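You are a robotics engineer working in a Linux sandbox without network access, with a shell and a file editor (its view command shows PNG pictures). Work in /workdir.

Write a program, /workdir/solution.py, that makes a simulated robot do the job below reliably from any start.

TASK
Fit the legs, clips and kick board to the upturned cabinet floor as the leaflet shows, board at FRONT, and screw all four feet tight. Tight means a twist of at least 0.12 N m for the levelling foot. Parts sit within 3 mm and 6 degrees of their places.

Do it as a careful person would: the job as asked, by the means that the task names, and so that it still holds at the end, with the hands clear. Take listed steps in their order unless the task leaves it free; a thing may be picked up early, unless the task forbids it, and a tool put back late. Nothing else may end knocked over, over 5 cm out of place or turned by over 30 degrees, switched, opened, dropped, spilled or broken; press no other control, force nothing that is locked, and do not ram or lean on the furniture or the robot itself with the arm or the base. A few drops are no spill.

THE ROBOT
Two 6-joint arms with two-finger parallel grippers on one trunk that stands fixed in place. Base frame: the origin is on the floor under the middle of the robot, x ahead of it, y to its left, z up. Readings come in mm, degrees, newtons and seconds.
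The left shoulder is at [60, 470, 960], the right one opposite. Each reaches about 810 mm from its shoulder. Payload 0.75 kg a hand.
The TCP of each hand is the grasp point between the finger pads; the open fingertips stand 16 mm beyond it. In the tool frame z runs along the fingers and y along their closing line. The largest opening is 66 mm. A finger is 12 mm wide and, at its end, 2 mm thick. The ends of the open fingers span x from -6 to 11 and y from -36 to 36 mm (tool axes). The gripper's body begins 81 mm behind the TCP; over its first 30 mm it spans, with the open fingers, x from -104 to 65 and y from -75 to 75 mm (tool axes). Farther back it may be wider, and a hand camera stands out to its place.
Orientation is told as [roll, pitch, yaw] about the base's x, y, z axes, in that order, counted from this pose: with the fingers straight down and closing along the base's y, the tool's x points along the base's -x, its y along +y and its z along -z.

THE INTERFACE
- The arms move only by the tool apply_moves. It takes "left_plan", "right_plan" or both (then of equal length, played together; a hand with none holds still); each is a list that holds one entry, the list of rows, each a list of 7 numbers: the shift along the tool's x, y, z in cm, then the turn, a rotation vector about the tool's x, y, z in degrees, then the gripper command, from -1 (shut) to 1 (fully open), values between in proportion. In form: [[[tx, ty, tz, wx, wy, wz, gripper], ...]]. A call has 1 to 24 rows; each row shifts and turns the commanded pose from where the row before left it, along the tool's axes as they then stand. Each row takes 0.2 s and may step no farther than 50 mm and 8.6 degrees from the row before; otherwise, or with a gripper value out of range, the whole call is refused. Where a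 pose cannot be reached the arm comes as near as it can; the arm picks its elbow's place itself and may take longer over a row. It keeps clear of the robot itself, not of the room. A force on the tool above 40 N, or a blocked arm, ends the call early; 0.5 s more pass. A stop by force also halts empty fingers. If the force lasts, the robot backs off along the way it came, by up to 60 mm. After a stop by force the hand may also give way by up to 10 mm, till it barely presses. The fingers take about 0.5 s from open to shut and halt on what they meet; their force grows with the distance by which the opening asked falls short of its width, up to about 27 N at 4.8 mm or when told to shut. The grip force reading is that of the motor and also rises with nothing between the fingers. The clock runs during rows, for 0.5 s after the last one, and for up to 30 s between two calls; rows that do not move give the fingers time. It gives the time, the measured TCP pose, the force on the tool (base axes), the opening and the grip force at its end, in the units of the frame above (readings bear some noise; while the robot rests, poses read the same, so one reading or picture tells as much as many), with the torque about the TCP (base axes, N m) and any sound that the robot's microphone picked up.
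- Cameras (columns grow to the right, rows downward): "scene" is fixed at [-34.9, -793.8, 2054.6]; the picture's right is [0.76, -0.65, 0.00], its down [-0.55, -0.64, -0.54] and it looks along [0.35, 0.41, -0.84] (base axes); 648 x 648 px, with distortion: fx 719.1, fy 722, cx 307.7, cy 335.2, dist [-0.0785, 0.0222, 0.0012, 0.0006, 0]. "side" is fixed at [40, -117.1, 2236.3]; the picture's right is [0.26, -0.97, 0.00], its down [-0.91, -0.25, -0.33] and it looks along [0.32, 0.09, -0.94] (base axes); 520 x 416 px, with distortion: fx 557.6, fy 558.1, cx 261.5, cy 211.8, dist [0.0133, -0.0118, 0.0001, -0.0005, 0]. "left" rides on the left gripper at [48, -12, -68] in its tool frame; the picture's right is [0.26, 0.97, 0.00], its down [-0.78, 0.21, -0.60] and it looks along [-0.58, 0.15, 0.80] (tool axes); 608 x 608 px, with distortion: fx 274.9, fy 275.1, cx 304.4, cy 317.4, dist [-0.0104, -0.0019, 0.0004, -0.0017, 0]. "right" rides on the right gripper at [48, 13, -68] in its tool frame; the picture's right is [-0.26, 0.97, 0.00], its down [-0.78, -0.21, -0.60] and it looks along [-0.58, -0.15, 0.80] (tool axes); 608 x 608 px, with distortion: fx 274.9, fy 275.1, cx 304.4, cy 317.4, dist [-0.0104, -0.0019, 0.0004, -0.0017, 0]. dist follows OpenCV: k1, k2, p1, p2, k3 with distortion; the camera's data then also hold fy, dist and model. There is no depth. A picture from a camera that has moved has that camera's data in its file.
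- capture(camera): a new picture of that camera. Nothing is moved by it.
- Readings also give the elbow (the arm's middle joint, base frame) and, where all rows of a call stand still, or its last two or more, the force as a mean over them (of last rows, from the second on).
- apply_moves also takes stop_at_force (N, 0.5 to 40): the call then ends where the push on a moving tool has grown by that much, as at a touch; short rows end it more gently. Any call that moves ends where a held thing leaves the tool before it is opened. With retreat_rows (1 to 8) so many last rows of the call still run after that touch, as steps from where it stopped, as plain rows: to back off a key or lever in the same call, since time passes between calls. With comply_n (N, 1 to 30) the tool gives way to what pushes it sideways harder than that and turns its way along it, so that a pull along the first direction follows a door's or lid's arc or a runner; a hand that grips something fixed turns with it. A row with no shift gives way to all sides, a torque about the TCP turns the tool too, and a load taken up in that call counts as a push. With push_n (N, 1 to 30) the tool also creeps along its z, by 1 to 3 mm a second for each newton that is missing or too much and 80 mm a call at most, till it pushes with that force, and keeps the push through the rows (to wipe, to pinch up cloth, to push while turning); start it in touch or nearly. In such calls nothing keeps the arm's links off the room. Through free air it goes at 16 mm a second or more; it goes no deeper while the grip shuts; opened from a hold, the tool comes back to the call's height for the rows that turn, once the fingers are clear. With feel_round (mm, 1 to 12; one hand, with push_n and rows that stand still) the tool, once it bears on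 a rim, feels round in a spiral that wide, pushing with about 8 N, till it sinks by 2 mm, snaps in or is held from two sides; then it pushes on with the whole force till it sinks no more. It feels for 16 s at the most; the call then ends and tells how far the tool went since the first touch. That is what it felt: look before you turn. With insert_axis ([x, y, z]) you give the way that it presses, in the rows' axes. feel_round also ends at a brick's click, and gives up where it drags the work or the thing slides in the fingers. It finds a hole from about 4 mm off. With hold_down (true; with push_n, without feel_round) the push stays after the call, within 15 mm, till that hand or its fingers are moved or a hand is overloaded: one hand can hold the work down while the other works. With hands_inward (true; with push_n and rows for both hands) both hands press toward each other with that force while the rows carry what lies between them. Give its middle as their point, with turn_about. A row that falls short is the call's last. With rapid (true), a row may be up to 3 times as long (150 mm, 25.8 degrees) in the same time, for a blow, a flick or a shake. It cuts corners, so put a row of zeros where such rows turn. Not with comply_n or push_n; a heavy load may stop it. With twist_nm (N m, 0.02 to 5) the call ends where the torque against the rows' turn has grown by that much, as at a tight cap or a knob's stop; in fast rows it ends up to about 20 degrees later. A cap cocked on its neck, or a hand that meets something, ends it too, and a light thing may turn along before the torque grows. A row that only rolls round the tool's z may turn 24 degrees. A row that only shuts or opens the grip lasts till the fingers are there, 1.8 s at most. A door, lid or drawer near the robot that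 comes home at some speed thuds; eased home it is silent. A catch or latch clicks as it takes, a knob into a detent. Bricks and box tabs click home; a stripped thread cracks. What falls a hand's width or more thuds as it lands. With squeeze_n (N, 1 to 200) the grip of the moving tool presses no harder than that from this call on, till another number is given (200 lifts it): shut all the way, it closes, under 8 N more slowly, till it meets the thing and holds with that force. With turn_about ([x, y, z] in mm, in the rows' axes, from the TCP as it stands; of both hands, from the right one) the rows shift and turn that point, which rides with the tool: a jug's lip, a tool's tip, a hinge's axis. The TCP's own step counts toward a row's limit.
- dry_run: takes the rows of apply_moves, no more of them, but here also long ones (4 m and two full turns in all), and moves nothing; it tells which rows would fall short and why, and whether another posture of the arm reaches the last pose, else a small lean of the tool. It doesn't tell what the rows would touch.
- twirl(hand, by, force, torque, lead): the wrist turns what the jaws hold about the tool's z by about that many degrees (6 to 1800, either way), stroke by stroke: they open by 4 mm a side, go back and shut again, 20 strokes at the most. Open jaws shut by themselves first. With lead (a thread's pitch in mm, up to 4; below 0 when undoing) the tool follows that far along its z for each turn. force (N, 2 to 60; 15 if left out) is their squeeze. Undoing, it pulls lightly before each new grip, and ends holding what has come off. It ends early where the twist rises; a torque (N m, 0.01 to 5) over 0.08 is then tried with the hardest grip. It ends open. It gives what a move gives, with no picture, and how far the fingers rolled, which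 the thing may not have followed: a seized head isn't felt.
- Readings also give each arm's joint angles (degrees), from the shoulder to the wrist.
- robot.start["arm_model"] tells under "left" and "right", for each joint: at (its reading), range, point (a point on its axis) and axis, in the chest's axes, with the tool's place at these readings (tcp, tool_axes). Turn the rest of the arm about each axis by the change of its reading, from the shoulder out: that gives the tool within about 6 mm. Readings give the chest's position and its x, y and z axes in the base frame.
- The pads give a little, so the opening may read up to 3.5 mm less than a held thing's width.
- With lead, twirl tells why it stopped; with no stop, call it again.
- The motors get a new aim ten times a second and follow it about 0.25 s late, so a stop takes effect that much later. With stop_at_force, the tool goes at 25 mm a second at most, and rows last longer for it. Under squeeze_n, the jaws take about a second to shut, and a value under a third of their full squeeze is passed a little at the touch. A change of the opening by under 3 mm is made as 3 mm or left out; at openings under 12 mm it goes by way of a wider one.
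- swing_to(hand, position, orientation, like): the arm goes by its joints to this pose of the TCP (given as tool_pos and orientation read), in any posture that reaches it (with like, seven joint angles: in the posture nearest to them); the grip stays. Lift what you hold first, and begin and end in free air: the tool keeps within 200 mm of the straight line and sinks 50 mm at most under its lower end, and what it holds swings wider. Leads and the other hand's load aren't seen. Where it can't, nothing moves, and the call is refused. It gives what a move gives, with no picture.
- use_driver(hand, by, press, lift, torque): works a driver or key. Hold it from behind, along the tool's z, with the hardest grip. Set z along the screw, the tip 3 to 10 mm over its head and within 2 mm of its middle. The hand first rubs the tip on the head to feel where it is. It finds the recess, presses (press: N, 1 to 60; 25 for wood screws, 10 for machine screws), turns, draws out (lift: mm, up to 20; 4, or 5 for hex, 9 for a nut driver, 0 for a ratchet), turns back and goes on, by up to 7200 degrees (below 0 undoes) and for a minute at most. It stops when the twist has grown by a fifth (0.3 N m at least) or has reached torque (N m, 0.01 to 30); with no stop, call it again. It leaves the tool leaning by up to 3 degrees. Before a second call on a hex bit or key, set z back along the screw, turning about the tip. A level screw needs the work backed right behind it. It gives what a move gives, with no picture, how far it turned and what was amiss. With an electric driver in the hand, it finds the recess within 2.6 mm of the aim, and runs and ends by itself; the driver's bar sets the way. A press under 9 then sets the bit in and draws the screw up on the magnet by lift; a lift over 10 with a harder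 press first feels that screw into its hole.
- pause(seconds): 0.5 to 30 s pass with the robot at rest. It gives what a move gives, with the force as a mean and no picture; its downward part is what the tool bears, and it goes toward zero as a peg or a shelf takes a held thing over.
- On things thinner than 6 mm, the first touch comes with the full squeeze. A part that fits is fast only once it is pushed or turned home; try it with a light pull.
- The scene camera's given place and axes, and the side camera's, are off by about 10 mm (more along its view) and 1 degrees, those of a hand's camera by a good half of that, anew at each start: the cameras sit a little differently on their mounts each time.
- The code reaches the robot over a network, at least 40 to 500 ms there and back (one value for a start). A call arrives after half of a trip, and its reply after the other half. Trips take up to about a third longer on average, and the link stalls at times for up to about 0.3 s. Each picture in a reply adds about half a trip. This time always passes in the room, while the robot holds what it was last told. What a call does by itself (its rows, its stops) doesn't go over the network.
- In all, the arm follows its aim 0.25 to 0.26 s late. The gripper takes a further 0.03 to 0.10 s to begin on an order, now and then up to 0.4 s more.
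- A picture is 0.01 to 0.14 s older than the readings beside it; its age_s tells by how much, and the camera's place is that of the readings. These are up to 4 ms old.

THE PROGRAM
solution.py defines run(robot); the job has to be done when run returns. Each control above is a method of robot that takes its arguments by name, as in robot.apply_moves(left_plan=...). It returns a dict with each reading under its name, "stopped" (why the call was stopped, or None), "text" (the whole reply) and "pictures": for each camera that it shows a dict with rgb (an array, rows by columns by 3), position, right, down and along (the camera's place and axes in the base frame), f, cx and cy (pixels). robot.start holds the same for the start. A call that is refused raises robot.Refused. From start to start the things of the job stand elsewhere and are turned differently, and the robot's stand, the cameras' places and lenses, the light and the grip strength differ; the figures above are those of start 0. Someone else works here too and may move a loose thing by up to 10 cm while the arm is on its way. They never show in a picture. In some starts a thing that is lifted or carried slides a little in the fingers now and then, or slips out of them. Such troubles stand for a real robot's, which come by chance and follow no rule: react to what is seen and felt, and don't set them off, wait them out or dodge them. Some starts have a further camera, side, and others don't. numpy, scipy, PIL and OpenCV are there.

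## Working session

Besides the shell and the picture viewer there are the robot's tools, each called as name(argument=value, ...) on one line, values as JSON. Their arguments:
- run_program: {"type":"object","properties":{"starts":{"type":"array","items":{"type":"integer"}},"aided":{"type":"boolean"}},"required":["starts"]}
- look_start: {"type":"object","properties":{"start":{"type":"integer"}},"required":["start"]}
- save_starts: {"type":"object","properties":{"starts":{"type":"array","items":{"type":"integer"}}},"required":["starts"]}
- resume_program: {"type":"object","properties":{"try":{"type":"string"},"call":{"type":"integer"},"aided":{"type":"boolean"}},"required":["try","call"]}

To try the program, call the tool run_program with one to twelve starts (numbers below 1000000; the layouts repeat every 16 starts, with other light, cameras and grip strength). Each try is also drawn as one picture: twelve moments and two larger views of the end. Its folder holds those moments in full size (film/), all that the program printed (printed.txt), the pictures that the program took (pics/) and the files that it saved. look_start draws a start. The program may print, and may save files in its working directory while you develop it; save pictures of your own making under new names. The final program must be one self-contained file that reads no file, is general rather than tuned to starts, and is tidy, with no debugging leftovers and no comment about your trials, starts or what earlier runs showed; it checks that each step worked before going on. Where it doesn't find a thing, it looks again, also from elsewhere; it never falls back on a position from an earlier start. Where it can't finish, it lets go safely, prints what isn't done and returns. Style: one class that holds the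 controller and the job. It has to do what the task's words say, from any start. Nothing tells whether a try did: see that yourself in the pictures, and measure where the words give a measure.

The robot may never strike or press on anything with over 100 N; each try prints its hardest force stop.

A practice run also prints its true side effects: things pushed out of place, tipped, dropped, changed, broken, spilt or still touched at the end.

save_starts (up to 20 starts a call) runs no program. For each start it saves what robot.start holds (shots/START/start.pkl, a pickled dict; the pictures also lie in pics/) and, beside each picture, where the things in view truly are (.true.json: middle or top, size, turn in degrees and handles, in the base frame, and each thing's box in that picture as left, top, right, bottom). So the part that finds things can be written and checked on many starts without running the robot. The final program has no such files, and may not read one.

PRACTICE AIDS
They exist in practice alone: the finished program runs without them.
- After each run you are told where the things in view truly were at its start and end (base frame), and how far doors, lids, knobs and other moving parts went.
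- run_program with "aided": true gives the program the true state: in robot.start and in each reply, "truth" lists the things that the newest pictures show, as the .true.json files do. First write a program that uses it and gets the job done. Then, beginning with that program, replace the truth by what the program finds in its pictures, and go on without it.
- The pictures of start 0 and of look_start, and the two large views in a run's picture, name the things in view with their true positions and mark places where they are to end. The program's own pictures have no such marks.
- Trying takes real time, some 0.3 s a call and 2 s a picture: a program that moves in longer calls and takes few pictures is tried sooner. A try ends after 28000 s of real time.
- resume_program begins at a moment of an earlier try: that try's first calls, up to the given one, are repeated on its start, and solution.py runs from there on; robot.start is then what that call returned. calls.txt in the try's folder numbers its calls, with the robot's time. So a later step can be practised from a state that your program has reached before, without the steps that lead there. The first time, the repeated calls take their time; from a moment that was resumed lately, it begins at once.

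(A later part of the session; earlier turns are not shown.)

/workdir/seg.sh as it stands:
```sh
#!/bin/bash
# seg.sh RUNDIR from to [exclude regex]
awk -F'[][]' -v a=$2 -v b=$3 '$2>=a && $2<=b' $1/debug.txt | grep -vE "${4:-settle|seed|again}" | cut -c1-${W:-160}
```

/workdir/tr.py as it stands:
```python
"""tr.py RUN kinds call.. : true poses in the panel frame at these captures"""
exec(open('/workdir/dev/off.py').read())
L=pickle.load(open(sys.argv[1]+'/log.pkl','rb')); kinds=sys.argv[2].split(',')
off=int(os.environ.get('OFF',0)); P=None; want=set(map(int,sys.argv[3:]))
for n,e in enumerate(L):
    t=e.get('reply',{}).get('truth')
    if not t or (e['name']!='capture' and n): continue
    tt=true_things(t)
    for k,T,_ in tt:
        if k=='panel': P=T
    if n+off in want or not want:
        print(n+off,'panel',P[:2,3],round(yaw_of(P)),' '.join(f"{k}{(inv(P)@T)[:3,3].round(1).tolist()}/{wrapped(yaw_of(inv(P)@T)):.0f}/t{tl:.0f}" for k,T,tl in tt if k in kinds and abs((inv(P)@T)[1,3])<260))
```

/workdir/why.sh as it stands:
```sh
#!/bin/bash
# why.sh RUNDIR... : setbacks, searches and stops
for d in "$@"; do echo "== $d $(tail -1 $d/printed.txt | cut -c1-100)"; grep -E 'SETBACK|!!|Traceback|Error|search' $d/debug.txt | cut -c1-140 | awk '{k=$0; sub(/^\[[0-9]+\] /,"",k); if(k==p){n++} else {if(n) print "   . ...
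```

run_program(starts=[66,67,68,69,70,71,72,73,74,75,78,81], aided=true)

```text
start 66: the program did not end by itself; ended at 58 s after 24 calls; force stops 0; side effects: none; picture: runs/024_start66/film.png
truly, at the start (base frame, mm): cabinet floor panel middle [537.0, -7.0, 769.0], turned -95.0 degrees; cabinet leg middle [406.0, -221.0, 793.0], turned -78.0 degrees; cabinet leg middle [425.0, -313.0, 793.0], turned -106.0 degrees; cabinet leg middle [488.0, -209.0, 793.0], turned -80.0 degrees; cabinet leg middle [497.0, -289.0, 793.0], turned -104.0 degrees; kick board clip middle [484.0, 350.0, 757.0], turned -115.0 degrees; kick board clip middle [585.0, 307.0, 757.0], turned -94.0 degrees; oak kick board middle [526.0, 220.0, 804.0], turned 180.0 degrees; levelling foot middle [566.0, -222.0, 768.0], turned -87.0 degrees; levelling foot middle [586.0, -298.0, 768.0], turned -99.0 degrees; levelling foot middle [642.0, -216.0, 768.0], turned -65.0 degrees; levelling foot middle [671.0, -297.0, 768.0], turned -85.0 degrees; board rest middle [526.0, 226.0, 763.0], turned 180.0 degrees; bearing ring middle [430.0, 425.0, 754.0], turned -90.0 degrees; cartridge nut middle [520.0, 425.0, 759.0], turned -90.0 degrees
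truly, at the end (base frame, mm): cabinet floor panel middle [537.0, -7.0, 769.0], turned -95.0 degrees; cabinet leg middle [406.0, -221.0, 793.0], turned -78.0 degrees; cabinet leg middle [425.0, -313.0, 793.0], turned -106.0 degrees; cabinet leg middle [488.0, -209.0, 793.0], turned -80.0 degrees; cabinet leg middle [497.0, -289.0, 793.0], turned -104.0 degrees; kick board clip middle [484.0, 350.0, 757.0], turned -115.0 degrees; kick board clip middle [585.0, 307.0, 757.0], turned -94.0 degrees; oak kick board middle [526.0, 220.0, 804.0], turned 180.0 degrees; levelling foot middle [566.0, -222.0, 768.0], turned -87.0 degrees; levelling foot middle [586.0, -298.0, 768.0], turned -99.0 degrees; levelling foot middle [642.0, -216.0, 768.0], turned -65.0 degrees; levelling foot middle [671.0, -297.0, 768.0], turned -85.0 degrees; bearing ring middle [430.0, 425.0, 754.0], turned -90.0 degrees; bearing ring middle [430.0, 510.0, 754.0], turned -90.0 degrees; faucet cartridge middle [518.0, 510.0, 782.0], turned -90.0 degrees; cartridge nut middle [520.0, 425.0, 759.0], turned -90.0 degrees

start 67: the program ran to its end; ended at 1945 s after 725 calls; force stops 0; side effects: none; picture: runs/024_start67/film.png
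truly, at the start (base frame, mm): cabinet floor panel middle [567.0, 49.0, 769.0], turned -88.0 degrees; cabinet leg middle [386.0, -143.0, 793.0], turned -56.0 degrees; cabinet leg middle [380.0, -237.0, 793.0], turned -83.0 degrees; cabinet leg middle [465.0, -162.0, 793.0], turned -108.0 degrees; cabinet leg middle [476.0, -266.0, 793.0], turned -87.0 degrees; kick board clip middle [472.0, 397.0, 757.0], turned -65.0 degrees; kick board clip middle [603.0, 374.0, 757.0], turned -91.0 degrees; oak kick board middle [494.0, 253.0, 804.0], turned -173.0 degrees; levelling foot middle [560.0, -162.0, 768.0], turned -75.0 degrees; levelling foot middle [565.0, -266.0, 768.0], turned -81.0 degrees; levelling foot middle [656.0, -176.0, 768.0], turned -92.0 degrees; levelling foot middle [700.0, -262.0, 768.0], turned -77.0 degrees; board rest middle [493.0, 260.0, 763.0], turned -173.0 degrees; bearing ring middle [430.0, 475.0, 754.0], turned -90.0 degrees
truly, at the end (base frame, mm): cabinet floor panel middle [567.0, 49.0, 769.0], turned -88.0 degrees; cabinet leg middle [652.0, 156.0, 815.0], turned 1.0 degrees; cabinet leg middle [658.0, -54.0, 815.0], turned 1.0 degrees; cabinet leg middle [505.0, 152.0, 815.0], turned 1.0 degrees; cabinet leg middle [512.0, -58.0, 815.0], turned -89.0 degrees; kick board clip middle [494.0, 152.0, 799.0], turned -89.0 degrees; kick board clip middle [500.0, -58.0, 799.0], turned -90.0 degrees; oak kick board middle [463.0, 47.0, 814.0], turned -88.0 degrees; levelling foot middle [658.0, -54.0, 850.0], turned -94.0 degrees; levelling foot middle [652.0, 156.0, 850.0], turned -51.0 degrees; levelling foot middle [505.0, 152.0, 850.0], turned -90.0 degrees; levelling foot middle [512.0, -58.0, 850.0], turned -66.0 degrees;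 bearing ring middle [430.0, 475.0, 754.0], turned -90.0 degrees; bearing ring middle [430.0, 560.0, 754.0], turned -90.0 degrees; cartridge nut middle [520.0, 475.0, 759.0], turned -90.0 degrees; faucet cartridge middle [518.0, 560.0, 782.0], turned -90.0 degrees
All parts are in place and all feet are tight.
calls 725 time 1944.8 undone [] failures 1

start 68: the program ran to its end; ended at 1873 s after 724 calls; force stops 0; side effects: none; picture: runs/024_start68/film.png
truly, at the start (base frame, mm): cabinet floor panel middle [524.0, -3.0, 769.0], turned -89.0 degrees; cabinet leg middle [420.0, -215.0, 793.0], turned -92.0 degrees; cabinet leg middle [416.0, -301.0, 793.0], turned -87.0 degrees; cabinet leg middle [511.0, -216.0, 793.0], turned -95.0 degrees; cabinet leg middle [505.0, -294.0, 793.0], turned -88.0 degrees; kick board clip middle [409.0, 321.0, 757.0], turned -89.0 degrees; kick board clip middle [612.0, 326.0, 757.0], turned -95.0 degrees; oak kick board middle [529.0, 199.0, 804.0], turned 179.0 degrees; levelling foot middle [581.0, -219.0, 768.0], turned -82.0 degrees; levelling foot middle [580.0, -309.0, 768.0], turned -82.0 degrees; levelling foot middle [747.0, -203.0, 768.0], turned -81.0 degrees; levelling foot middle [690.0, -294.0, 768.0], turned -113.0 degrees; board rest middle [530.0, 205.0, 763.0], turned 179.0 degrees
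truly, at the end (base frame, mm): cabinet floor panel middle [523.0, -3.0, 769.0], turned -88.0 degrees; cabinet leg middle [608.0, 104.0, 815.0], turned 1.0 degrees; cabinet leg middle [614.0, -106.0, 815.0], turned -88.0 degrees; cabinet leg middle [468.0, -110.0, 815.0], turned -89.0 degrees; cabinet leg middle [462.0, 100.0, 815.0], turned -89.0 degrees; kick board clip middle [456.0, -110.0, 799.0], turned -88.0 degrees; kick board clip middle [450.0, 100.0, 799.0], turned -88.0 degrees; oak kick board middle [417.0, -6.0, 814.0], turned -88.0 degrees; levelling foot middle [462.0, 100.0, 850.0], turned -78.0 degrees; levelling foot middle [608.0, 104.0, 850.0], turned -70.0 degrees; levelling foot middle [468.0, -110.0, 850.0], turned -102.0 degrees; levelling foot middle [614.0, -106.0, 850.0], turned -92.0 degrees; bearing ring middle [430.0, 425.0, 754.0], turned -90.0 degrees; bearing ring middle [430.0, 510.0, 754.0], turned -90.0 degrees; faucet cartridge middle [518.0, 510.0, 782.0], turned -90.0 degrees; cartridge nut middle [520.0, 425.0, 759.0], turned -90.0 degrees
All parts are in place and all feet are tight.
calls 724 time 1873.3 undone [] failures 1

start 69: the program ran to its end; ended at 2980 s after 699 calls; force stops 0; side effects: none; picture: runs/024_start69/film.png
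truly, at the start (base frame, mm): cabinet floor panel middle [540.0, 33.0, 769.0], turned -85.0 degrees; cabinet leg middle [384.0, -166.0, 793.0], turned -113.0 degrees; cabinet leg middle [396.0, -256.0, 793.0], turned -75.0 degrees; cabinet leg middle [467.0, -170.0, 793.0], turned -87.0 degrees; cabinet leg middle [469.0, -263.0, 793.0], turned -98.0 degrees; kick board clip middle [471.0, 380.0, 757.0], turned -117.0 degrees; kick board clip middle [613.0, 385.0, 757.0], turned -114.0 degrees; oak kick board middle [557.0, 268.0, 804.0], turned -179.0 degrees; levelling foot middle [597.0, -181.0, 768.0], turned -87.0 degrees; levelling foot middle [542.0, -254.0, 768.0], turned -88.0 degrees; levelling foot middle [674.0, -170.0, 768.0], turned -105.0 degrees; levelling foot middle [617.0, -253.0, 768.0], turned -99.0 degrees; board rest middle [557.0, 275.0, 763.0], turned -179.0 degrees
truly, at the end (base frame, mm): cabinet floor panel middle [540.0, 33.0, 769.0], turned -85.0 degrees; cabinet leg middle [619.0, 145.0, 815.0], turned -86.0 degrees; cabinet leg middle [636.0, -64.0, 815.0], turned -86.0 degrees; cabinet leg middle [473.0, 133.0, 815.0], turned 5.0 degrees; cabinet leg middle [490.0, -76.0, 815.0], turned -87.0 degrees; kick board clip middle [461.0, 132.0, 799.0], turned -83.0 degrees; kick board clip middle [479.0, -78.0, 799.0], turned -84.0 degrees; oak kick board middle [437.0, 24.0, 814.0], turned -85.0 degrees; levelling foot middle [473.0, 133.0, 850.0], turned -82.0 degrees; levelling foot middle [619.0, 145.0, 850.0], turned -114.0 degrees; levelling foot middle [490.0, -76.0, 850.0], turned -102.0 degrees; levelling foot middle [636.0, -64.0, 850.0], turned -115.0 degrees; bearing ring middle [430.0, 475.0, 754.0], turned -90.0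 degrees; bearing ring middle [430.0, 560.0, 754.0], turned -90.0 degrees; cartridge nut middle [520.0, 475.0, 759.0], turned -90.0 degrees; faucet cartridge middle [518.0, 560.0, 782.0], turned -90.0 degrees
All parts are in place and all feet are tight.
calls 699 time 2979.9 undone [] failures 0

start 70: the program did not end by itself; ended at 47 s after 24 calls; force stops 0; side effects: none; picture: runs/024_start70/film.png
truly, at the start (base frame, mm): cabinet floor panel middle [534.0, -12.0, 769.0], turned -85.0 degrees; cabinet leg middle [430.0, -206.0, 793.0], turned -95.0 degrees; cabinet leg middle [425.0, -311.0, 793.0], turned -90.0 degrees; cabinet leg middle [492.0, -224.0, 793.0], turned -89.0 degrees; cabinet leg middle [495.0, -317.0, 793.0], turned -111.0 degrees; kick board clip middle [436.0, 316.0, 757.0], turned -117.0 degrees; kick board clip middle [539.0, 319.0, 757.0], turned -56.0 degrees; oak kick board middle [495.0, 191.0, 804.0], turned -177.0 degrees; levelling foot middle [562.0, -210.0, 768.0], turned -88.0 degrees; levelling foot middle [582.0, -307.0, 768.0], turned -121.0 degrees; levelling foot middle [639.0, -219.0, 768.0], turned -87.0 degrees; levelling foot middle [696.0, -324.0, 768.0], turned -92.0 degrees; board rest middle [495.0, 197.0, 763.0], turned -177.0 degrees
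truly, at the end (base frame, mm): cabinet floor panel middle [534.0, -12.0, 769.0], turned -85.0 degrees; cabinet leg middle [430.0, -206.0, 793.0], turned -95.0 degrees; cabinet leg middle [425.0, -311.0, 793.0], turned -90.0 degrees; cabinet leg middle [492.0, -224.0, 793.0], turned -89.0 degrees; cabinet leg middle [495.0, -317.0, 793.0], turned -111.0 degrees; kick board clip middle [436.0, 316.0, 757.0], turned -117.0 degrees; kick board clip middle [539.0, 319.0, 757.0], turned -56.0 degrees; oak kick board middle [495.0, 191.0, 804.0], turned -177.0 degrees; levelling foot middle [562.0, -210.0, 768.0], turned -88.0 degrees; levelling foot middle [582.0, -307.0, 768.0], turned -121.0 degrees; levelling foot middle [639.0, -219.0, 768.0], turned -87.0 degrees; levelling foot middle [696.0, -324.0, 768.0], turned -92.0 degrees; bearing ring middle [430.0, 425.0, 754.0], turned -90.0 degrees; bearing ring middle [430.0, 510.0, 754.0], turned -90.0 degrees; board rest middle [495.0, 197.0, 763.0], turned -177.0 degrees; faucet cartridge middle [518.0, 510.0, 782.0], turned -90.0 degrees

start 71: the program ran to its end; ended at 3356 s after 803 calls; force stops 0; side effects: none; picture: runs/024_start71/film.png
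truly, at the start (base frame, mm): cabinet floor panel middle [560.0, -6.0, 769.0], turned -82.0 degrees; cabinet leg middle [412.0, -215.0, 793.0], turned -96.0 degrees; cabinet leg middle [414.0, -285.0, 793.0], turned -103.0 degrees; cabinet leg middle [491.0, -208.0, 793.0], turned -96.0 degrees; cabinet leg middle [502.0, -299.0, 793.0], turned -81.0 degrees; kick board clip middle [464.0, 299.0, 757.0], turned -75.0 degrees; kick board clip middle [559.0, 318.0, 757.0], turned -119.0 degrees; oak kick board middle [526.0, 202.0, 804.0], turned 175.0 degrees; levelling foot middle [596.0, -220.0, 768.0], turned -85.0 degrees; levelling foot middle [589.0, -306.0, 768.0], turned -92.0 degrees; levelling foot middle [693.0, -226.0, 768.0], turned -92.0 degrees; levelling foot middle [690.0, -296.0, 768.0], turned -92.0 degrees; board rest middle [527.0, 208.0, 763.0], turned 175.0 degrees; bearing ring middle [430.0, 425.0, 754.0], turned -90.0 degrees; cartridge nut middle [520.0, 425.0, 759.0], turned -90.0 degrees
truly, at the end (base frame, mm): cabinet floor panel middle [558.0, -9.0, 769.0], turned -82.0 degrees; cabinet leg middle [659.0, -101.0, 815.0], turned -83.0 degrees; cabinet leg middle [631.0, 107.0, 815.0], turned -82.0 degrees; cabinet leg middle [515.0, -121.0, 815.0], turned -82.0 degrees; cabinet leg middle [487.0, 88.0, 815.0], turned -82.0 degrees; kick board clip middle [476.0, 86.0, 799.0], turned -81.0 degrees; kick board clip middle [504.0, -122.0, 799.0], turned -81.0 degrees; oak kick board middle [456.0, -23.0, 814.0], turned -82.0 degrees; levelling foot middle [659.0, -101.0, 850.0], turned -108.0 degrees; levelling foot middle [631.0, 107.0, 850.0], turned -105.0 degrees; levelling foot middle [515.0, -121.0, 850.0], turned -84.0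 degrees; levelling foot middle [487.0, 88.0, 850.0], turned -81.0 degrees; bearing ring middle [430.0, 425.0, 754.0], turned -90.0 degrees; bearing ring middle [430.0, 510.0, 754.0], turned -90.0 degrees; faucet cartridge middle [518.0, 510.0, 782.0], turned -90.0 degrees; cartridge nut middle [520.0, 425.0, 759.0], turned -90.0 degrees
All parts are in place and all feet are tight.
calls 803 time 3355.7 undone [] failures 1

start 72: the program ran to its end; ended at 3140 s after 794 calls; force stops 0; side effects: none; picture: runs/024_start72/film.png
truly, at the start (base frame, mm): cabinet floor panel middle [559.0, 4.0, 769.0], turned -94.0 degrees; cabinet leg middle [429.0, -200.0, 793.0], turned -93.0 degrees; cabinet leg middle [405.0, -283.0, 793.0], turned -88.0 degrees; cabinet leg middle [500.0, -216.0, 793.0], turned -83.0 degrees; cabinet leg middle [500.0, -320.0, 793.0], turned -94.0 degrees; kick board clip middle [415.0, 302.0, 757.0], turned -76.0 degrees; kick board clip middle [572.0, 323.0, 757.0], turned -120.0 degrees; oak kick board middle [516.0, 209.0, 804.0], turned 177.0 degrees; levelling foot middle [591.0, -204.0, 768.0], turned -101.0 degrees; levelling foot middle [592.0, -297.0, 768.0], turned -97.0 degrees; levelling foot middle [665.0, -215.0, 768.0], turned -90.0 degrees; levelling foot middle [776.0, -282.0, 768.0], turned -117.0 degrees; board rest middle [516.0, 216.0, 763.0], turned 177.0 degrees
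truly, at the end (base frame, mm): cabinet floor panel middle [558.0, 4.0, 769.0], turned -94.0 degrees; cabinet leg middle [493.0, -97.0, 815.0], turned -93.0 degrees; cabinet leg middle [638.0, -107.0, 815.0], turned -94.0 degrees; cabinet leg middle [507.0, 113.0, 815.0], turned -94.0 degrees; cabinet leg middle [653.0, 102.0, 815.0], turned -94.0 degrees; kick board clip middle [495.0, 113.0, 799.0], turned -92.0 degrees; kick board clip middle [482.0, -97.0, 799.0], turned -93.0 degrees; oak kick board middle [455.0, 10.0, 814.0], turned -94.0 degrees; levelling foot middle [638.0, -107.0, 850.0], turned -74.0 degrees; levelling foot middle [653.0, 102.0, 850.0], turned -101.0 degrees; levelling foot middle [507.0, 113.0, 850.0], turned -84.0 degrees; levelling foot middle [493.0, -97.0, 850.0], turned -111.0 degrees; bearing ring middle [430.0, 425.0, 754.0], turned -90.0 degrees; bearing ring middle [430.0, 510.0, 754.0], turned -90.0 degrees; faucet cartridge middle [518.0, 510.0, 782.0], turned -90.0 degrees; cartridge nut middle [520.0, 425.0, 759.0], turned -90.0 degrees
All parts are in place and all feet are tight.
calls 794 time 3139.5 undone [] failures 0

start 73: the program ran to its end; ended at 1425 s after 421 calls; force stops 1, the hardest at 40 N; side effects: none; picture: runs/024_start73/film.png
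truly, at the start (base frame, mm): cabinet floor panel middle [564.0, -10.0, 769.0], turned -82.0 degrees; cabinet leg middle [374.0, -103.0, 793.0], turned -80.0 degrees; cabinet leg middle [370.0, -196.0, 793.0], turned -85.0 degrees; cabinet leg middle [466.0, -225.0, 793.0], turned -97.0 degrees; cabinet leg middle [450.0, -316.0, 793.0], turned -81.0 degrees; kick board clip middle [500.0, 294.0, 757.0], turned -89.0 degrees; kick board clip middle [632.0, 309.0, 757.0], turned -99.0 degrees; oak kick board middle [509.0, 214.0, 804.0], turned 178.0 degrees; levelling foot middle [553.0, -218.0, 768.0], turned -96.0 degrees; levelling foot middle [589.0, -289.0, 768.0], turned -89.0 degrees; levelling foot middle [648.0, -221.0, 768.0], turned -89.0 degrees; levelling foot middle [675.0, -316.0, 768.0], turned -72.0 degrees; board rest middle [509.0, 220.0, 763.0], turned 178.0 degrees
truly, at the end (base frame, mm): cabinet floor panel middle [519.0, 17.0, 769.0], turned -82.0 degrees; cabinet leg middle [636.0, 107.0, 811.0], turned -82.0 degrees; cabinet leg middle [622.0, -74.0, 815.0], turned -82.0 degrees; cabinet leg middle [478.0, -95.0, 815.0], turned -82.0 degrees; cabinet leg middle [447.0, 112.0, 815.0], turned -81.0 degrees; kick board clip middle [465.0, -97.0, 799.0], turned -81.0 degrees; kick board clip middle [434.0, 111.0, 799.0], turned -81.0 degrees; oak kick board middle [415.0, 2.0, 814.0], turned -81.0 degrees; levelling foot middle [553.0, -218.0, 768.0], turned -96.0 degrees; levelling foot middle [589.0, -289.0, 768.0], turned -89.0 degrees; levelling foot middle [648.0, -221.0, 768.0], turned -89.0 degrees; levelling foot middle [591.0, 135.0, 806.0], turned -74.0 degrees; bearing ring middle [430.0, 425.0, 754.0], turned -90.0 degrees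; bearing ring middle [430.0, 510.0, 754.0], turned -90.0 degrees; faucet cartridge middle [518.0, 510.0, 782.0], turned -90.0 degrees; cartridge nut middle [520.0, 425.0, 759.0], turned -90.0 degrees
Gave up: a foot is not where it was.
Not done: rear left foot, rear right foot, front left foot, front right foot.
calls 421 time 1424.6 undone ['rear left foot', 'rear right foot', 'front left foot', 'front right foot'] failures 6

start 74: the program ran to its end; ended at 2047 s after 691 calls; force stops 0; side effects: none; picture: runs/024_start74/film.png
truly, at the start (base frame, mm): cabinet floor panel middle [538.0, 47.0, 769.0], turned -87.0 degrees; cabinet leg middle [372.0, -175.0, 793.0], turned -85.0 degrees; cabinet leg middle [420.0, -250.0, 793.0], turned -95.0 degrees; cabinet leg middle [435.0, -176.0, 793.0], turned -89.0 degrees; cabinet leg middle [513.0, -153.0, 793.0], turned -84.0 degrees; kick board clip middle [388.0, 358.0, 757.0], turned -82.0 degrees; kick board clip middle [514.0, 345.0, 757.0], turned -77.0 degrees; oak kick board middle [497.0, 251.0, 804.0], turned -179.0 degrees; levelling foot middle [580.0, -149.0, 768.0], turned -86.0 degrees; levelling foot middle [584.0, -264.0, 768.0], turned -102.0 degrees; levelling foot middle [710.0, -157.0, 768.0], turned -83.0 degrees; levelling foot middle [663.0, -235.0, 768.0], turned -96.0 degrees; board rest middle [497.0, 257.0, 763.0], turned -179.0 degrees
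truly, at the end (base frame, mm): cabinet floor panel middle [537.0, 46.0, 769.0], turned -87.0 degrees; cabinet leg middle [620.0, 156.0, 815.0], turned 2.0 degrees; cabinet leg middle [631.0, -54.0, 815.0], turned -87.0 degrees; cabinet leg middle [474.0, 148.0, 815.0], turned 3.0 degrees; cabinet leg middle [485.0, -62.0, 815.0], turned -87.0 degrees; kick board clip middle [462.0, 147.0, 799.0], turned -86.0 degrees; kick board clip middle [474.0, -62.0, 799.0], turned -86.0 degrees; oak kick board middle [435.0, 40.0, 814.0], turned -86.0 degrees; levelling foot middle [474.0, 148.0, 850.0], turned -114.0 degrees; levelling foot middle [620.0, 156.0, 850.0], turned -119.0 degrees; levelling foot middle [485.0, -62.0, 850.0], turned -91.0 degrees; levelling foot middle [631.0, -54.0, 850.0], turned -102.0 degrees; bearing ring middle [430.0, 475.0, 754.0], turned -90.0 degrees; bearing ring middle [430.0, 560.0, 754.0], turned -90.0 degrees; cartridge nut middle [520.0, 475.0, 759.0], turned -90.0 degrees; faucet cartridge middle [518.0, 560.0, 782.0], turned -90.0 degrees
All parts are in place and all feet are tight.
calls 691 time 2047.1 undone [] failures 0

start 75: the program ran to its end; ended at 1856 s after 697 calls; force stops 0; side effects: none; picture: runs/024_start75/film.png
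truly, at the start (base frame, mm): cabinet floor panel middle [520.0, -9.0, 769.0], turned -87.0 degrees; cabinet leg middle [407.0, -224.0, 793.0], turned -86.0 degrees; cabinet leg middle [417.0, -328.0, 793.0], turned -92.0 degrees; cabinet leg middle [479.0, -208.0, 793.0], turned -94.0 degrees; cabinet leg middle [508.0, -304.0, 793.0], turned -107.0 degrees; kick board clip middle [419.0, 286.0, 757.0], turned -97.0 degrees; kick board clip middle [560.0, 321.0, 757.0], turned -59.0 degrees; oak kick board middle [565.0, 208.0, 804.0], turned -174.0 degrees; levelling foot middle [574.0, -209.0, 768.0], turned -88.0 degrees; levelling foot middle [578.0, -320.0, 768.0], turned -89.0 degrees; levelling foot middle [695.0, -209.0, 768.0], turned -83.0 degrees; levelling foot middle [722.0, -295.0, 768.0], turned -61.0 degrees; board rest middle [565.0, 214.0, 763.0], turned -174.0 degrees; bearing ring middle [430.0, 425.0, 754.0], turned -90.0 degrees; cartridge nut middle [520.0, 425.0, 759.0], turned -90.0 degrees; bearing ring middle [430.0, 510.0, 754.0], turned -90.0 degrees
truly, at the end (base frame, mm): cabinet floor panel middle [519.0, -9.0, 769.0], turned -87.0 degrees; cabinet leg middle [601.0, 101.0, 815.0], turned 3.0 degrees; cabinet leg middle [455.0, 92.0, 815.0], turned -86.0 degrees; cabinet leg middle [614.0, -109.0, 815.0], turned -87.0 degrees; cabinet leg middle [468.0, -118.0, 815.0], turned -86.0 degrees; kick board clip middle [443.0, 91.0, 799.0], turned -83.0 degrees; kick board clip middle [455.0, -119.0, 799.0], turned -82.0 degrees; oak kick board middle [414.0, -17.0, 814.0], turned -87.0 degrees; levelling foot middle [601.0, 101.0, 850.0], turned -116.0 degrees; levelling foot middle [614.0, -109.0, 850.0], turned -77.0 degrees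; levelling foot middle [468.0, -118.0, 850.0], turned -101.0 degrees; levelling foot middle [455.0, 92.0, 850.0], turned -37.0 degrees; bearing ring middle [430.0, 425.0, 754.0], turned -90.0 degrees; bearing ring middle [430.0, 510.0, 754.0], turned -90.0 degrees; faucet cartridge middle [518.0, 510.0, 782.0], turned -90.0 degrees; cartridge nut middle [520.0, 425.0, 759.0], turned -90.0 degrees
All parts are in place and all feet are tight.
calls 697 time 1856.4 undone [] failures 0

start 78: the program ran to its end; ended at 3192 s after 804 calls; force stops 2, the hardest at 40 N; side effects: none; picture: runs/024_start78/film.png
truly, at the start (base frame, mm): cabinet floor panel middle [591.0, -64.0, 769.0], turned -86.0 degrees; cabinet leg middle [445.0, -265.0, 793.0], turned -84.0 degrees; cabinet leg middle [426.0, -331.0, 793.0], turned -99.0 degrees; cabinet leg middle [550.0, -268.0, 793.0], turned -89.0 degrees; cabinet leg middle [503.0, -340.0, 793.0], turned -107.0 degrees; kick board clip middle [488.0, 273.0, 757.0], turned -78.0 degrees; kick board clip middle [590.0, 287.0, 757.0], turned -87.0 degrees; oak kick board middle [572.0, 153.0, 804.0], turned 167.0 degrees; levelling foot middle [639.0, -276.0, 768.0], turned -99.0 degrees; levelling foot middle [637.0, -375.0, 768.0], turned -90.0 degrees; levelling foot middle [734.0, -265.0, 768.0], turned -80.0 degrees; levelling foot middle [726.0, -347.0, 768.0], turned -73.0 degrees; board rest middle [574.0, 159.0, 763.0], turned 167.0 degrees
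truly, at the end (base frame, mm): cabinet floor panel middle [591.0, -64.0, 769.0], turned -85.0 degrees; cabinet leg middle [687.0, -161.0, 815.0], turned -85.0 degrees; cabinet leg middle [670.0, 48.0, 815.0], turned -85.0 degrees; cabinet leg middle [542.0, -173.0, 815.0], turned -86.0 degrees; cabinet leg middle [525.0, 37.0, 815.0], turned -87.0 degrees; kick board clip middle [514.0, 36.0, 799.0], turned -86.0 degrees; kick board clip middle [529.0, -174.0, 799.0], turned -84.0 degrees; oak kick board middle [487.0, -72.0, 814.0], turned -86.0 degrees; levelling foot middle [687.0, -161.0, 850.0], turned -114.0 degrees; levelling foot middle [670.0, 48.0, 850.0], turned -107.0 degrees; levelling foot middle [542.0, -173.0, 850.0], turned -87.0 degrees; levelling foot middle [525.0, 37.0, 850.0], turned -50.0 degrees; bearing ring middle [480.0, 460.0, 754.0], turned -90.0 degrees; bearing ring middle [480.0, 375.0, 754.0], turned -90.0 degrees; faucet cartridge middle [568.0, 460.0, 782.0], turned -90.0 degrees; cartridge nut middle [570.0, 375.0, 759.0], turned -90.0 degrees
All parts are in place and all feet are tight.
calls 804 time 3192.1 undone [] failures 1

start 81: the program ran to its end; ended at 2314 s after 825 calls; force stops 0; side effects: none; picture: runs/024_start81/film.png
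truly, at the start (base frame, mm): cabinet floor panel middle [577.0, 83.0, 769.0], turned -91.0 degrees; cabinet leg middle [384.0, -78.0, 793.0], turned -64.0 degrees; cabinet leg middle [376.0, -183.0, 793.0], turned -107.0 degrees; cabinet leg middle [491.0, -125.0, 793.0], turned -78.0 degrees; cabinet leg middle [478.0, -217.0, 793.0], turned -98.0 degrees; kick board clip middle [427.0, 428.0, 757.0], turned -63.0 degrees; kick board clip middle [619.0, 372.0, 757.0], turned -78.0 degrees; oak kick board middle [520.0, 282.0, 804.0], turned -179.0 degrees; levelling foot middle [590.0, -122.0, 768.0], turned -86.0 degrees; levelling foot middle [575.0, -215.0, 768.0], turned -91.0 degrees; levelling foot middle [674.0, -110.0, 768.0], turned -85.0 degrees; levelling foot middle [685.0, -197.0, 768.0], turned -91.0 degrees; board rest middle [520.0, 289.0, 763.0], turned -179.0 degrees
truly, at the end (base frame, mm): cabinet floor panel middle [577.0, 83.0, 769.0], turned -91.0 degrees; cabinet leg middle [667.0, 187.0, 815.0], turned -1.0 degrees; cabinet leg middle [664.0, -23.0, 815.0], turned -90.0 degrees; cabinet leg middle [521.0, 188.0, 815.0], turned -1.0 degrees; cabinet leg middle [518.0, -22.0, 815.0], turned -91.0 degrees; kick board clip middle [509.0, 188.0, 799.0], turned -90.0 degrees; kick board clip middle [507.0, -22.0, 799.0], turned -90.0 degrees; oak kick board middle [474.0, 84.0, 814.0], turned -90.0 degrees; levelling foot middle [664.0, -23.0, 850.0], turned -110.0 degrees; levelling foot middle [667.0, 187.0, 850.0], turned -92.0 degrees; levelling foot middle [518.0, -22.0, 850.0], turned -85.0 degrees; levelling foot middle [521.0, 188.0, 850.0], turned -102.0 degrees; bearing ring middle [430.0, 525.0, 754.0], turned -90.0 degrees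; bearing ring middle [430.0, 610.0, 754.0], turned -90.0 degrees; cartridge nut middle [520.0, 525.0, 759.0], turned -90.0 degrees; faucet cartridge middle [518.0, 610.0, 782.0], turned -90.0 degrees
All parts are in place and all feet are tight.
calls 825 time 2313.9 undone [] failures 3
```

```bash
cd /workdir; for s in 66 70; do echo == $s; ls runs/024_start$s | head -20; tail -5 runs/024_start$s/debug.txt | cut -c1-200; echo printed:; tail -5 runs/024_start$s/printed.txt; tail -3 runs/024_start$s/calls.txt | cut -c1-200; done; free -m; dmesg 2>/dev/null | tail -5; cat /sys/fs/cgroup/memory.events /sys/fs/cgroup/memory.max /sys/fs/cgroup/memory.peak 2>/dev/null
```

```text
== 66
calls.txt
debug.txt
film
film.png
pics
printed.txt
solution.py
st
[13]     seed leg [608. 122.] 0.32 37
[13]   look 11 left 3.8s pa0:0.97/220 bo1:0.71/65 re2:0.78/102 cl3:0.95/73 cl4:0.80/195
[13]     again board -1 -21.6 16.8 0.72
[13]     seed leg [461. -70.] 0.2 35
[13]   look 13 left 2.6s pa0:0.95/548 bo1:0.72/137 re2:0.76/205 cl3:0.89/166
printed:
22 54.3 s capture
23 56.9 s apply_moves
24 57.3 s capture
== 70
calls.txt
debug.txt
film
film.png
pics
printed.txt
solution.py
st
[13]     seed leg [593. 488.] 0.47 80
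[13]   look 9 left 4.2s pa0:0.95/150 bo1:0.88/108 re2:0.71/177 cl3:0.86/158 cl4:0.65/185
[13]   look 11 left 1.6s pa0:0.99/238 bo1:0.96/52 re2:0.86/70 cl4:0.93/197
[13]     seed leg [ 584. -178.] 0.24 86
[13]   look 13 left 1.9s pa0:0.94/658 bo1:0.88/254 re2:0.68/215 cl3:0.86/188 cl4:0.88/160
printed:
22 44.9 s capture
23 47.0 s apply_moves
24 47.2 s capture
               total        used        free      shared  buff/cache   available
Mem:            3984         316        3731          13         122        3668
Swap:              0           0           0
```

```bash
cd /workdir && ./why.sh runs/024_start{67,68,69,71,72,73,74,75,78,81} | grep -v "torque grew" | grep -v '^   ...x'
```

```text
== runs/024_start67 calls 725 time 1944.8 undone [] failures 1
[241] SETBACK the front board does not sit right
== runs/024_start68 calls 724 time 1873.3 undone [] failures 1
[129] SETBACK a leg does not come down
== runs/024_start69 calls 699 time 2979.9 undone [] failures 0
== runs/024_start71 calls 803 time 3355.7 undone [] failures 1
[235] SETBACK the front left clip does not sit right
== runs/024_start72 calls 794 time 3139.5 undone [] failures 0
== runs/024_start73 calls 421 time 1424.6 undone ['rear left foot', 'rear right foot', 'front left foot', 'front right f
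[47] search ['panel']
[225] !! stopped: stopped in row 22 (left hand): the force on the tool passed its limit at 40 N (the readings are from after the stop); the 
[313] SETBACK the rear left foot does not sit right
[315] search ['foot']
[343] SETBACK the rear left foot does not sit right
[345] search ['foot']
[371] SETBACK the rear left foot does not sit right
[373] search ['foot']
[377] SETBACK a foot is not where it was
[379] search ['foot']
[397] SETBACK the fingers did not close on a foot
[399] search ['foot']
[418] SETBACK a foot is not where it was
== runs/024_start74 calls 691 time 2047.1 undone [] failures 0
== runs/024_start75 calls 697 time 1856.4 undone [] failures 0
[148] search ['foot']
== runs/024_start78 calls 804 time 3192.1 undone [] failures 1
[281] SETBACK the front board does not sit right
[350] !! stopped: stopped in row 5 (left hand): the force on the tool passed its limit at 40 N (the readings are from after the stop); the c
[354] !! stopped: stopped in row 4 (left hand): the force on the tool passed its limit at 40 N (the readings are from after the stop); the c
== runs/024_start81 calls 825 time 2313.9 undone [] failures 3
[132] SETBACK a clip is not where it was
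[134] search ['clip']
[378] SETBACK the hand cannot reach the place
```

```bash
cd /workdir && W=190 ./seg.sh runs/024_start73 262 320 'seed|again'; python3 tr.py runs/024_start73 leg,foot 280 290 293 295 297 299 301 303 305 307 309 311 313 | cut -c1-260
```

```text
[262] inspect right 8.57
[264]   look 264 right 1.6s pa0:0.95/374 bo1:0.91/178 re2:0.85/117 cl3:0.92/74 cl4:0.96/68 le5:0.93/69 le6:0.84/73 le7:0.88/48 fo9:0.73/15
[264] inspect left 8.25
[267]   look 267 left 3.0s pa0:0.97/454 bo1:0.72/165 re2:0.90/153 cl3:0.95/60 cl4:0.89/61 le5:0.97/39 le6:0.68/38 le7:0.91/78 le8:0.11/88? fo9:0.70/64 fo10:0.95/95 fo11:0.92/72 fo12:0.95/98
[267]    offset front right clip [-0.44 -0.57  0.09  0.02 -0.21 -0.08] 0.95 60
[267]    offset front left clip [-0.28  0.04  0.14  0.15  0.03  0.08] 0.89 61
[267]    offset front board [-0.28 -0.22  0.51  0.04  0.19  0.02] 0.72 165
[267] CHECKPOINT front_board call 267 time 720.3
[267] plan rear left foot [ 673.6  -315.63  749.99] right 8.86 tilt 25.0 z 37.01 [-165.  -20.   -0.    0.    0.    0.]
[270]   look 270 right 1.4s le8:0.11/0? fo10:0.59/56 fo11:0.50/18 fo12:0.68/75
[270]    approach [-0.09  0.11  0.01  0.01 -0.01 -0.15] 22.62
[270]    settle [ 0.68 -1.14  0.63] [0. 0. 0. 0. 0. 0.]
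[273]   look 273 right 0.3s le8:0.11/0? fo10:0.70/46 fo11:0.96/24 fo12:0.78/87
[273]    settle [1.24 5.35 0.34] [0. 0. 0. 0. 0. 0.]
[274]    settle [2.32 0.12 0.45] [0. 0. 0. 0. 0. 0.]
[275]    settle [ 1.42 -0.44  0.19] [ 0.93 -0.69 -0.06 -0.06 -0.2  -0.07]
[276]    settle [0.68 1.02 0.06] [ 1.24 -0.05  0.16  0.02 -0.22 -0.1 ]
[277]    width 50.2 24.1
[279]   look 279 right 0.9s le8:0.11/0? fo10:0.85/47 fo11:1.00/23 fo12H:0.87/77
[279]        in hand [  17.67    0.07   33.46   13.98 -154.32   -2.53]
[279]    like 0.98
[282]   look 282 right 1.5s pa0:0.96/27 bo1:1.00/76 le8:0.11/0? fo12H:0.83/86
[282]        in hand [  17.64    0.09   33.4    13.93 -154.18   -2.43]
[282]    settle [ 1.77 17.38  0.43] [0. 0. 0. 0. 0. 0.]
[283]    settle [ 1.56 -0.3   0.58] [0. 0. 0. 0. 0. 0.]
[284]    pressed [0.5  0.33 0.22] [0.6, -0.2, 8.1]
[288]   look 288 right 0.7s pa0:1.00/35 bo1:0.99/90 le8:0.11/0? fo12:0.86/66
[288] plan rear left foot [356.54 -28.73 749.91] left 2.26 tilt 25.0 z 37.01 None
[291]   look 291 left 2.2s pa0:0.91/11 bo1:0.91/43 le8:0.11/0? fo12:0.93/67
[291]    approach [-0.03  0.07  0.01 -0.01 -0.01  0.11] 18.18
[291]    settle [ 2.1  -0.06  0.25] [0. 0. 0. 0. 0. 0.]
[294]   look 294 left 0.9s bo1:1.00/51 le8:0.11/0? fo12:0.90/68
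[294]    settle [1.22 5.01 1.29] [0. 0. 0. 0. 0. 0.]
[295]    settle [ 1.51 -3.06  0.48] [0. 0. 0. 0. 0. 0.]
[296]    settle [0.18 0.   0.17] [ 0.55 -0.52  1.5  -0.16 -0.16 -0.09]
[297]    width 50.5 24.1
[299]   look 299 left 1.6s pa0:0.35/23 bo1:1.00/42 le8:0.11/0? fo12H:0.82/67
[299]        in hand [  15.75    0.21   33.73  -35.67 -152.25    7.88]
[299]    like 0.39
[299] CHECKPOINT held_rear_left_foot call 299 time 802.4
[301]   look 301 left 4.4s pa0:0.97/204 re2:0.76/96 le5:0.86/64 le8:0.22/45?? fo10:0.73/45 fo12H:0.72/72
[301]        in hand [  15.94    0.     33.36  -35.99 -151.57    7.6 ]
[303]   look 303 left 3.8s pa0:0.94/199 re2:0.71/94 le5:0.90/51 le8:0.15/41??? fo10:0.76/33 fo12H:0.75/72
[303]        in hand [  16.03   -0.04   33.2   -36.63 -151.25    7.72]
[303]    settle [1.05 2.01 0.62] [0. 0. 0. 0. 0. 0.]
[304]    settle [1.55 1.01 0.11] [0. 0. 0. 0. 0. 0.]
[305]    settle [1.19 0.43 0.24] [ 0.05  0.77 -0.51  0.05 -0.02 -0.02]
[306]    settle [ 0.65 -0.87  0.21] [ 0.51  1.15 -0.72  0.05 -0.12 -0.08]
[307]    settle [ 0.49 -0.91  0.2 ] [ 0.22  1.   -0.28 -0.05 -0.11 -0.12]
[308]    pressed [ 0.67 -4.68  0.3 ] [4.7, -4.1, 5.7]
[309]    pressed [ 1.13 -5.14  0.4 ] [6.4, -3.5, 5.3]
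[313]   look 313 left 6.2s pa0:0.90/187 re2:0.74/98 le5:0.97/35 le8:0.15/0??? fo10:0.62/40 fo12:0.07/73?
[313] SETBACK the rear left foot does not sit right
[315] search ['foot']
[317]   look 317 left 4.6s pa0:0.90/337 bo1:0.92/100 re2:0.77/349 cl3:0.96/81 cl4:0.88/34 le6:0.83/48 le8:0.00/63???? fo9:0.76/34 fo12:0.74/57
[317] plan rear left foot [583.07 132.79 799.75] left 1.47 tilt 25.0 z 37.01 None
[319]   look 319 left 5.7s pa0:0.98/167 re2:0.64/103 le8:0.12/58????? fo12:0.94/68
[319]    approach [  0.41   0.07 -10.39  -1.64   5.    -1.61] 15.21
[319]    settle [ 6.4  10.65  5.39] [0. 0. 0. 0. 0. 0.]
[320]    settle [ 2.47 -3.53  0.78] [0. 0. 0. 0. 0. 0.]
299 panel [519.  17.] 8 leg[128.4, 72.8, 18.0]/0/t0 leg[89.3, -104.4, 22.0]/0/t0 leg[-56.2, -105.2, 22.0]/0/t0 leg[-58.1, 104.1, 22.0]/1/t0 foot[1.0, -237.4, 0.0]/-14/t0 foot[94.6, -253.6, 0.0]/-7/t0 foot[-163.7, -22.4, 12.0]/30/t0
301 panel [519.  17.] 8 leg[128.4, 72.8, 18.0]/0/t0 leg[89.3, -104.4, 22.0]/0/t0 leg[-56.2, -105.2, 22.0]/0/t0 leg[-58.1, 104.1, 22.0]/1/t0 foot[1.0, -237.4, 0.0]/-14/t0 foot[94.6, -253.6, 0.0]/-7/t0 foot[88.4, 104.7, 124.0]/12/t1
303 panel [519.  17.] 8 leg[128.4, 72.8, 18.0]/0/t0 leg[89.3, -104.4, 22.0]/0/t0 leg[-56.2, -105.2, 22.0]/0/t0 leg[-58.1, 104.1, 22.0]/1/t0 foot[1.0, -237.4, 0.0]/-14/t0 foot[94.6, -253.6, 0.0]/-7/t0 foot[88.4, 104.7, 114.0]/12/t0
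313 panel [519.  17.] 8 leg[128.4, 72.8, 18.0]/0/t0 leg[89.3, -104.4, 22.0]/0/t0 leg[-56.2, -105.2, 22.0]/0/t0 leg[-58.1, 104.1, 22.0]/1/t0 foot[1.0, -237.4, 0.0]/-14/t0 foot[94.6, -253.6, 0.0]/-7/t0 foot[84.6, 106.3, 38.0]/10/t0
```

```bash
cd /workdir && W=200 ./seg.sh runs/024_start73 24 62 'XXX'; python3 tr.py runs/024_start73 leg 24 26 29 32 35 37 39 41 43 45 47 49 | cut -c1-200; ls runs/024_start73/st | grep fit | head -20 | tr '\n' ' '
```

```text
[24] mount right [  1.28  -9.34 -13.88   0.35   0.28   0.1 ] 0.95
[24]     again board 8.25 3.6 0.0 0.6
[24]     seed leg [ 362. -196.] 1.0 57
[24]     seed leg [ 461. -226.] 1.0 79
[24]     seed leg [ 443. -313.] 1.0 95
[24]     seed leg [ 368. -103.] 1.0 65
[24]     seed foot [ 551. -214.] 0.76 80
[24]     seed foot [ 647. -217.] 0.69 61
[24]     seed foot [ 428. -376.] 0.13 77
[24]   look 18 right 5.0s pa0:0.88/463 bo1:0.64/55 le5:1.00/57 le6:1.00/79 le7:1.00/95 le8:1.00/65 fo9:0.76/80 fo10:0.69/61
[24]     seed foot [ 587. -289.] 0.7 83
[24]     seed foot [ 671. -316.] 0.99 104
[24]   look 20 right 3.6s pa0:0.97/320 le5:1.00/90 le6:1.00/85 le7:1.00/59 le8:1.00/58 fo9:0.69/83 fo10:0.72/75 fo11:0.70/83 fo12:0.99/104
[24]   look 22 right 2.7s pa0:0.88/498 le6:1.00/22 le7:1.00/33 fo9:0.85/79 fo10:0.79/95 fo11:0.90/79 fo12:0.90/105
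[24]   look 24 right 9.9s pa0:0.97/774 bo1:0.90/146 re2:0.88/138 le5:0.99/95 le6:1.00/112 le7:1.00/124 le8:1.00/56 fo9:0.88/109 fo10:0.78/106 fo11:0.77/105
[24] CHECKPOINT surveyed call 24 time 47.2
[24] plan rear left leg [ 369.33 -103.48  750.  ] left 2.0 tilt 35.0 z 48.72 None
[27]     seed leg [ 371. -364.] 0.44 89
[27]     seed foot [ 701. -328.] 0.96 0
[27]   look 27 left 4.3s pa0:0.96/249 le5:0.96/100 le6:0.91/69 le8:0.97/113 fo9:0.79/95 fo10:0.83/109 fo11:0.77/53 fo12:0.96/99
[27]    approach [ 1.27 -0.73  0.    0.01  0.01  1.18] 33.61
[27]    settle [4.89 0.73 1.32] [0. 0. 0. 0. 0. 0.]
[28]    settle [ 1.5  -3.62  0.6 ] [0. 0. 0. 0. 0. 0.]
[32]     again leg 7.8 1.4 11.4 0.83
[32]     again leg 16.2 8.6 22.0 0.79
[32]     again foot 6.75 -1.4 -1.4 0.33
[32]   look 32 left 7.6s pa0:0.17/24 le5:1.00/44 le6:0.83/52 le8:0.68/108 fo11:0.58/31
[32]    settle [1.36 6.21 0.22] [0. 0. 0. 0. 0. 0.]
[33]    settle [ 3.07 -4.45  0.71] [0. 0. 0. 0. 0. 0.]
[34]    settle [ 0.28 -0.21  0.29] [ 0.62 -1.4   1.5  -0.34 -0.1   0.05]
[35]    width 30.4 23.7
[37]     again leg 9.0 9.6 15.4 0.77
[37]   look 37 left 3.1s pa0:0.22/27 le5:0.98/61 le8H:0.70/90
[37]        in hand [  30.98    0.16   36.45  -62.43 -132.2    20.41]
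[37]    like 1.87
[37] CHECKPOINT held_rear_left_leg call 37 time 112.9
[39]     again panel 28.5 -110.6 -13.8 0.47
[39]   look 39 left 3.7s pa0:0.05/190? le8H:0.91/86 fo10:0.76/123 fo11:0.92/38 fo12:0.75/80
[39]        in hand [  31.08    0.11   36.11  -62.44 -131.78   20.51]
[41]     again panel 25.8 -100.6 -100.6 0.01
[41]     again foot 19.5 6.0 6.0 0.62
[41]     again foot 11.7 -0.8 16.8 0.83
[41]   look 41 left 5.4s pa0:0.01/170?? le8H:0.88/98 fo10:0.62/127 fo12:0.83/76
[41]        in hand [  31.13    0.1    35.97  -62.46 -131.57   20.59]
[41]    settle [ 0.45 -0.55  0.68] [0. 0. 0. 0. 0. 0.]
[42]    pressed [ 2.09 -5.62  0.27] [-5.1, 1.6, 2.7]
[43]    pressed [ 1.41 -0.09  0.23] [-12.6, 8.3, 10.7]
[47]     again panel 20.55 -74.4 -18.0 0.42
[47]     again foot 16.35 4.6 13.0 0.69
[47]     seed panel [ 767. -109.] 0.14 127
[47]   look 47 left 5.5s pa0:0.04/137??? le8:0.89/95 fo10:0.66/109 fo12:0.77/35
[47]    offset rear left leg [ 0.43  1.48 -0.36  0.78  0.16 -0.53] 0.89 95
[47] CHECKPOINT rear_left_leg call 47 time 142.8
[47] search ['panel']
[50]     again panel 72.6 -276.8 210.2 0.97
[50]     again rest 32.4 12.8 9.8 0.65
[50]   look 50 left 8.8s pa0:0.97/573 bo1:0.91/265 re2:0.66/216 cl3:0.74/104 cl4:0.86/90 le8:0.25/105? fo9:0.82/28
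[50] plan rear right leg [ 366.88 -198.22  750.  ] right 1.87 tilt 40.0 z 48.93 None
[53]     again leg 7.95 0.8 17.8 0.94
[53]     again foot 6.75 -4.4 9.6 0.8
[53]   look 53 right 10.4s pa0:0.89/426 bo1:0.76/67 re2:0.57/28 le5:0.91/96 le6:0.94/52 le7:0.94/107 le8:0.02/44? fo9:0.98/41 fo10:0.80/44 fo11:0.89/85
[53]    approach [-0.47 -0.11  0.    0.   -0.01  0.18] 33.52
[53]    settle [2.29 0.62 0.79] [0. 0. 0. 0. 0. 0.]
[57]   look 57 right 2.5s pa0:0.93/308 bo1:0.84/51 le5:0.81/105 le6:0.85/26 le7:0.90/71 le8:0.02/0?
[57]    settle [1.05 4.42 0.21] [0. 0. 0. 0. 0. 0.]
[58]    settle [ 1.1  -0.91  0.29] [0. 0. 0. 0. 0. 0.]
[59]    settle [ 0.34 -0.3   0.16] [ 0.4   0.37  0.46  0.09 -0.05  0.1 ]
[60]    width 30.4 23.6
[62]     again leg 8.0 17.0 17.0 0.81
[62]   look 62 right 3.3s pa0:0.96/274 bo1:0.85/78 le5H:0.82/80 le6:0.95/21 le7:0.81/84 le8:0.04/55?
[62]        in hand [  32.6    -0.14   35.49   11.44 -138.99   -4.35]
[62]    like 0.88
[62] CHECKPOINT held_rear_right_leg call 62 time 202.7
24 panel [564. -10.] 8 leg[-201.1, -65.7, 0.0]/2/t0 leg[-218.0, -157.2, 0.0]/-3/t0 leg[-127.0, -199.3, 0.0]/-15/t0
32 panel [519.  17.] 8 leg[-160.3, -98.7, 0.0]/2/t0 leg[-177.2, -190.2, 0.0]/-3/t0 leg[-86.2, -232.3, 0.0]/-15/t0
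37 panel [519.  17.] 8 leg[-160.3, -98.7, 12.0]/2/t0 leg[-177.2, -190.2, 0.0]/-3/t0 leg[-86.2, -232.3, 0.0]/-15/t0
39 panel [519.  17.] 8 leg[128.2, 71.9, 55.0]/0/t1 leg[-177.2, -190.2, 0.0]/-3/t0 leg[-86.2, -232.3, 0.0]/-15/t0
41 panel [519.  17.] 8 leg[127.4, 73.0, 39.0]/0/t1 leg[-177.2, -190.2, 0.0]/-3/t0 leg[-86.2, -232.3, 0.0]/-15/t0
47 panel [519.  17.] 8 leg[127.5, 74.0, 18.0]/0/t0 leg[-177.2, -190.2, 0.0]/-3/t0 leg[-86.2, -232.3, 0.0]/-15/t0
fit_0007_0.jpg fit_0009_0.jpg fit_0011_0.jpg fit_0013_0.jpg fit_0018_0.jpg fit_0020_0.jpg fit_0022_0.jpg fit_0024_0.jpg fit_0027_0.jpg fit_0032_0.jpg fit_0037_0.jpg fit_0039_0.jpg fit_0041_0.jpg fit_0047_0.jpg fit_0050_0.jpg fit_0053_0.jpg fit_0057_0.jpg fit_0062_0.jpg fit_0064_0.jpg fit_0066_0.jpg 
```

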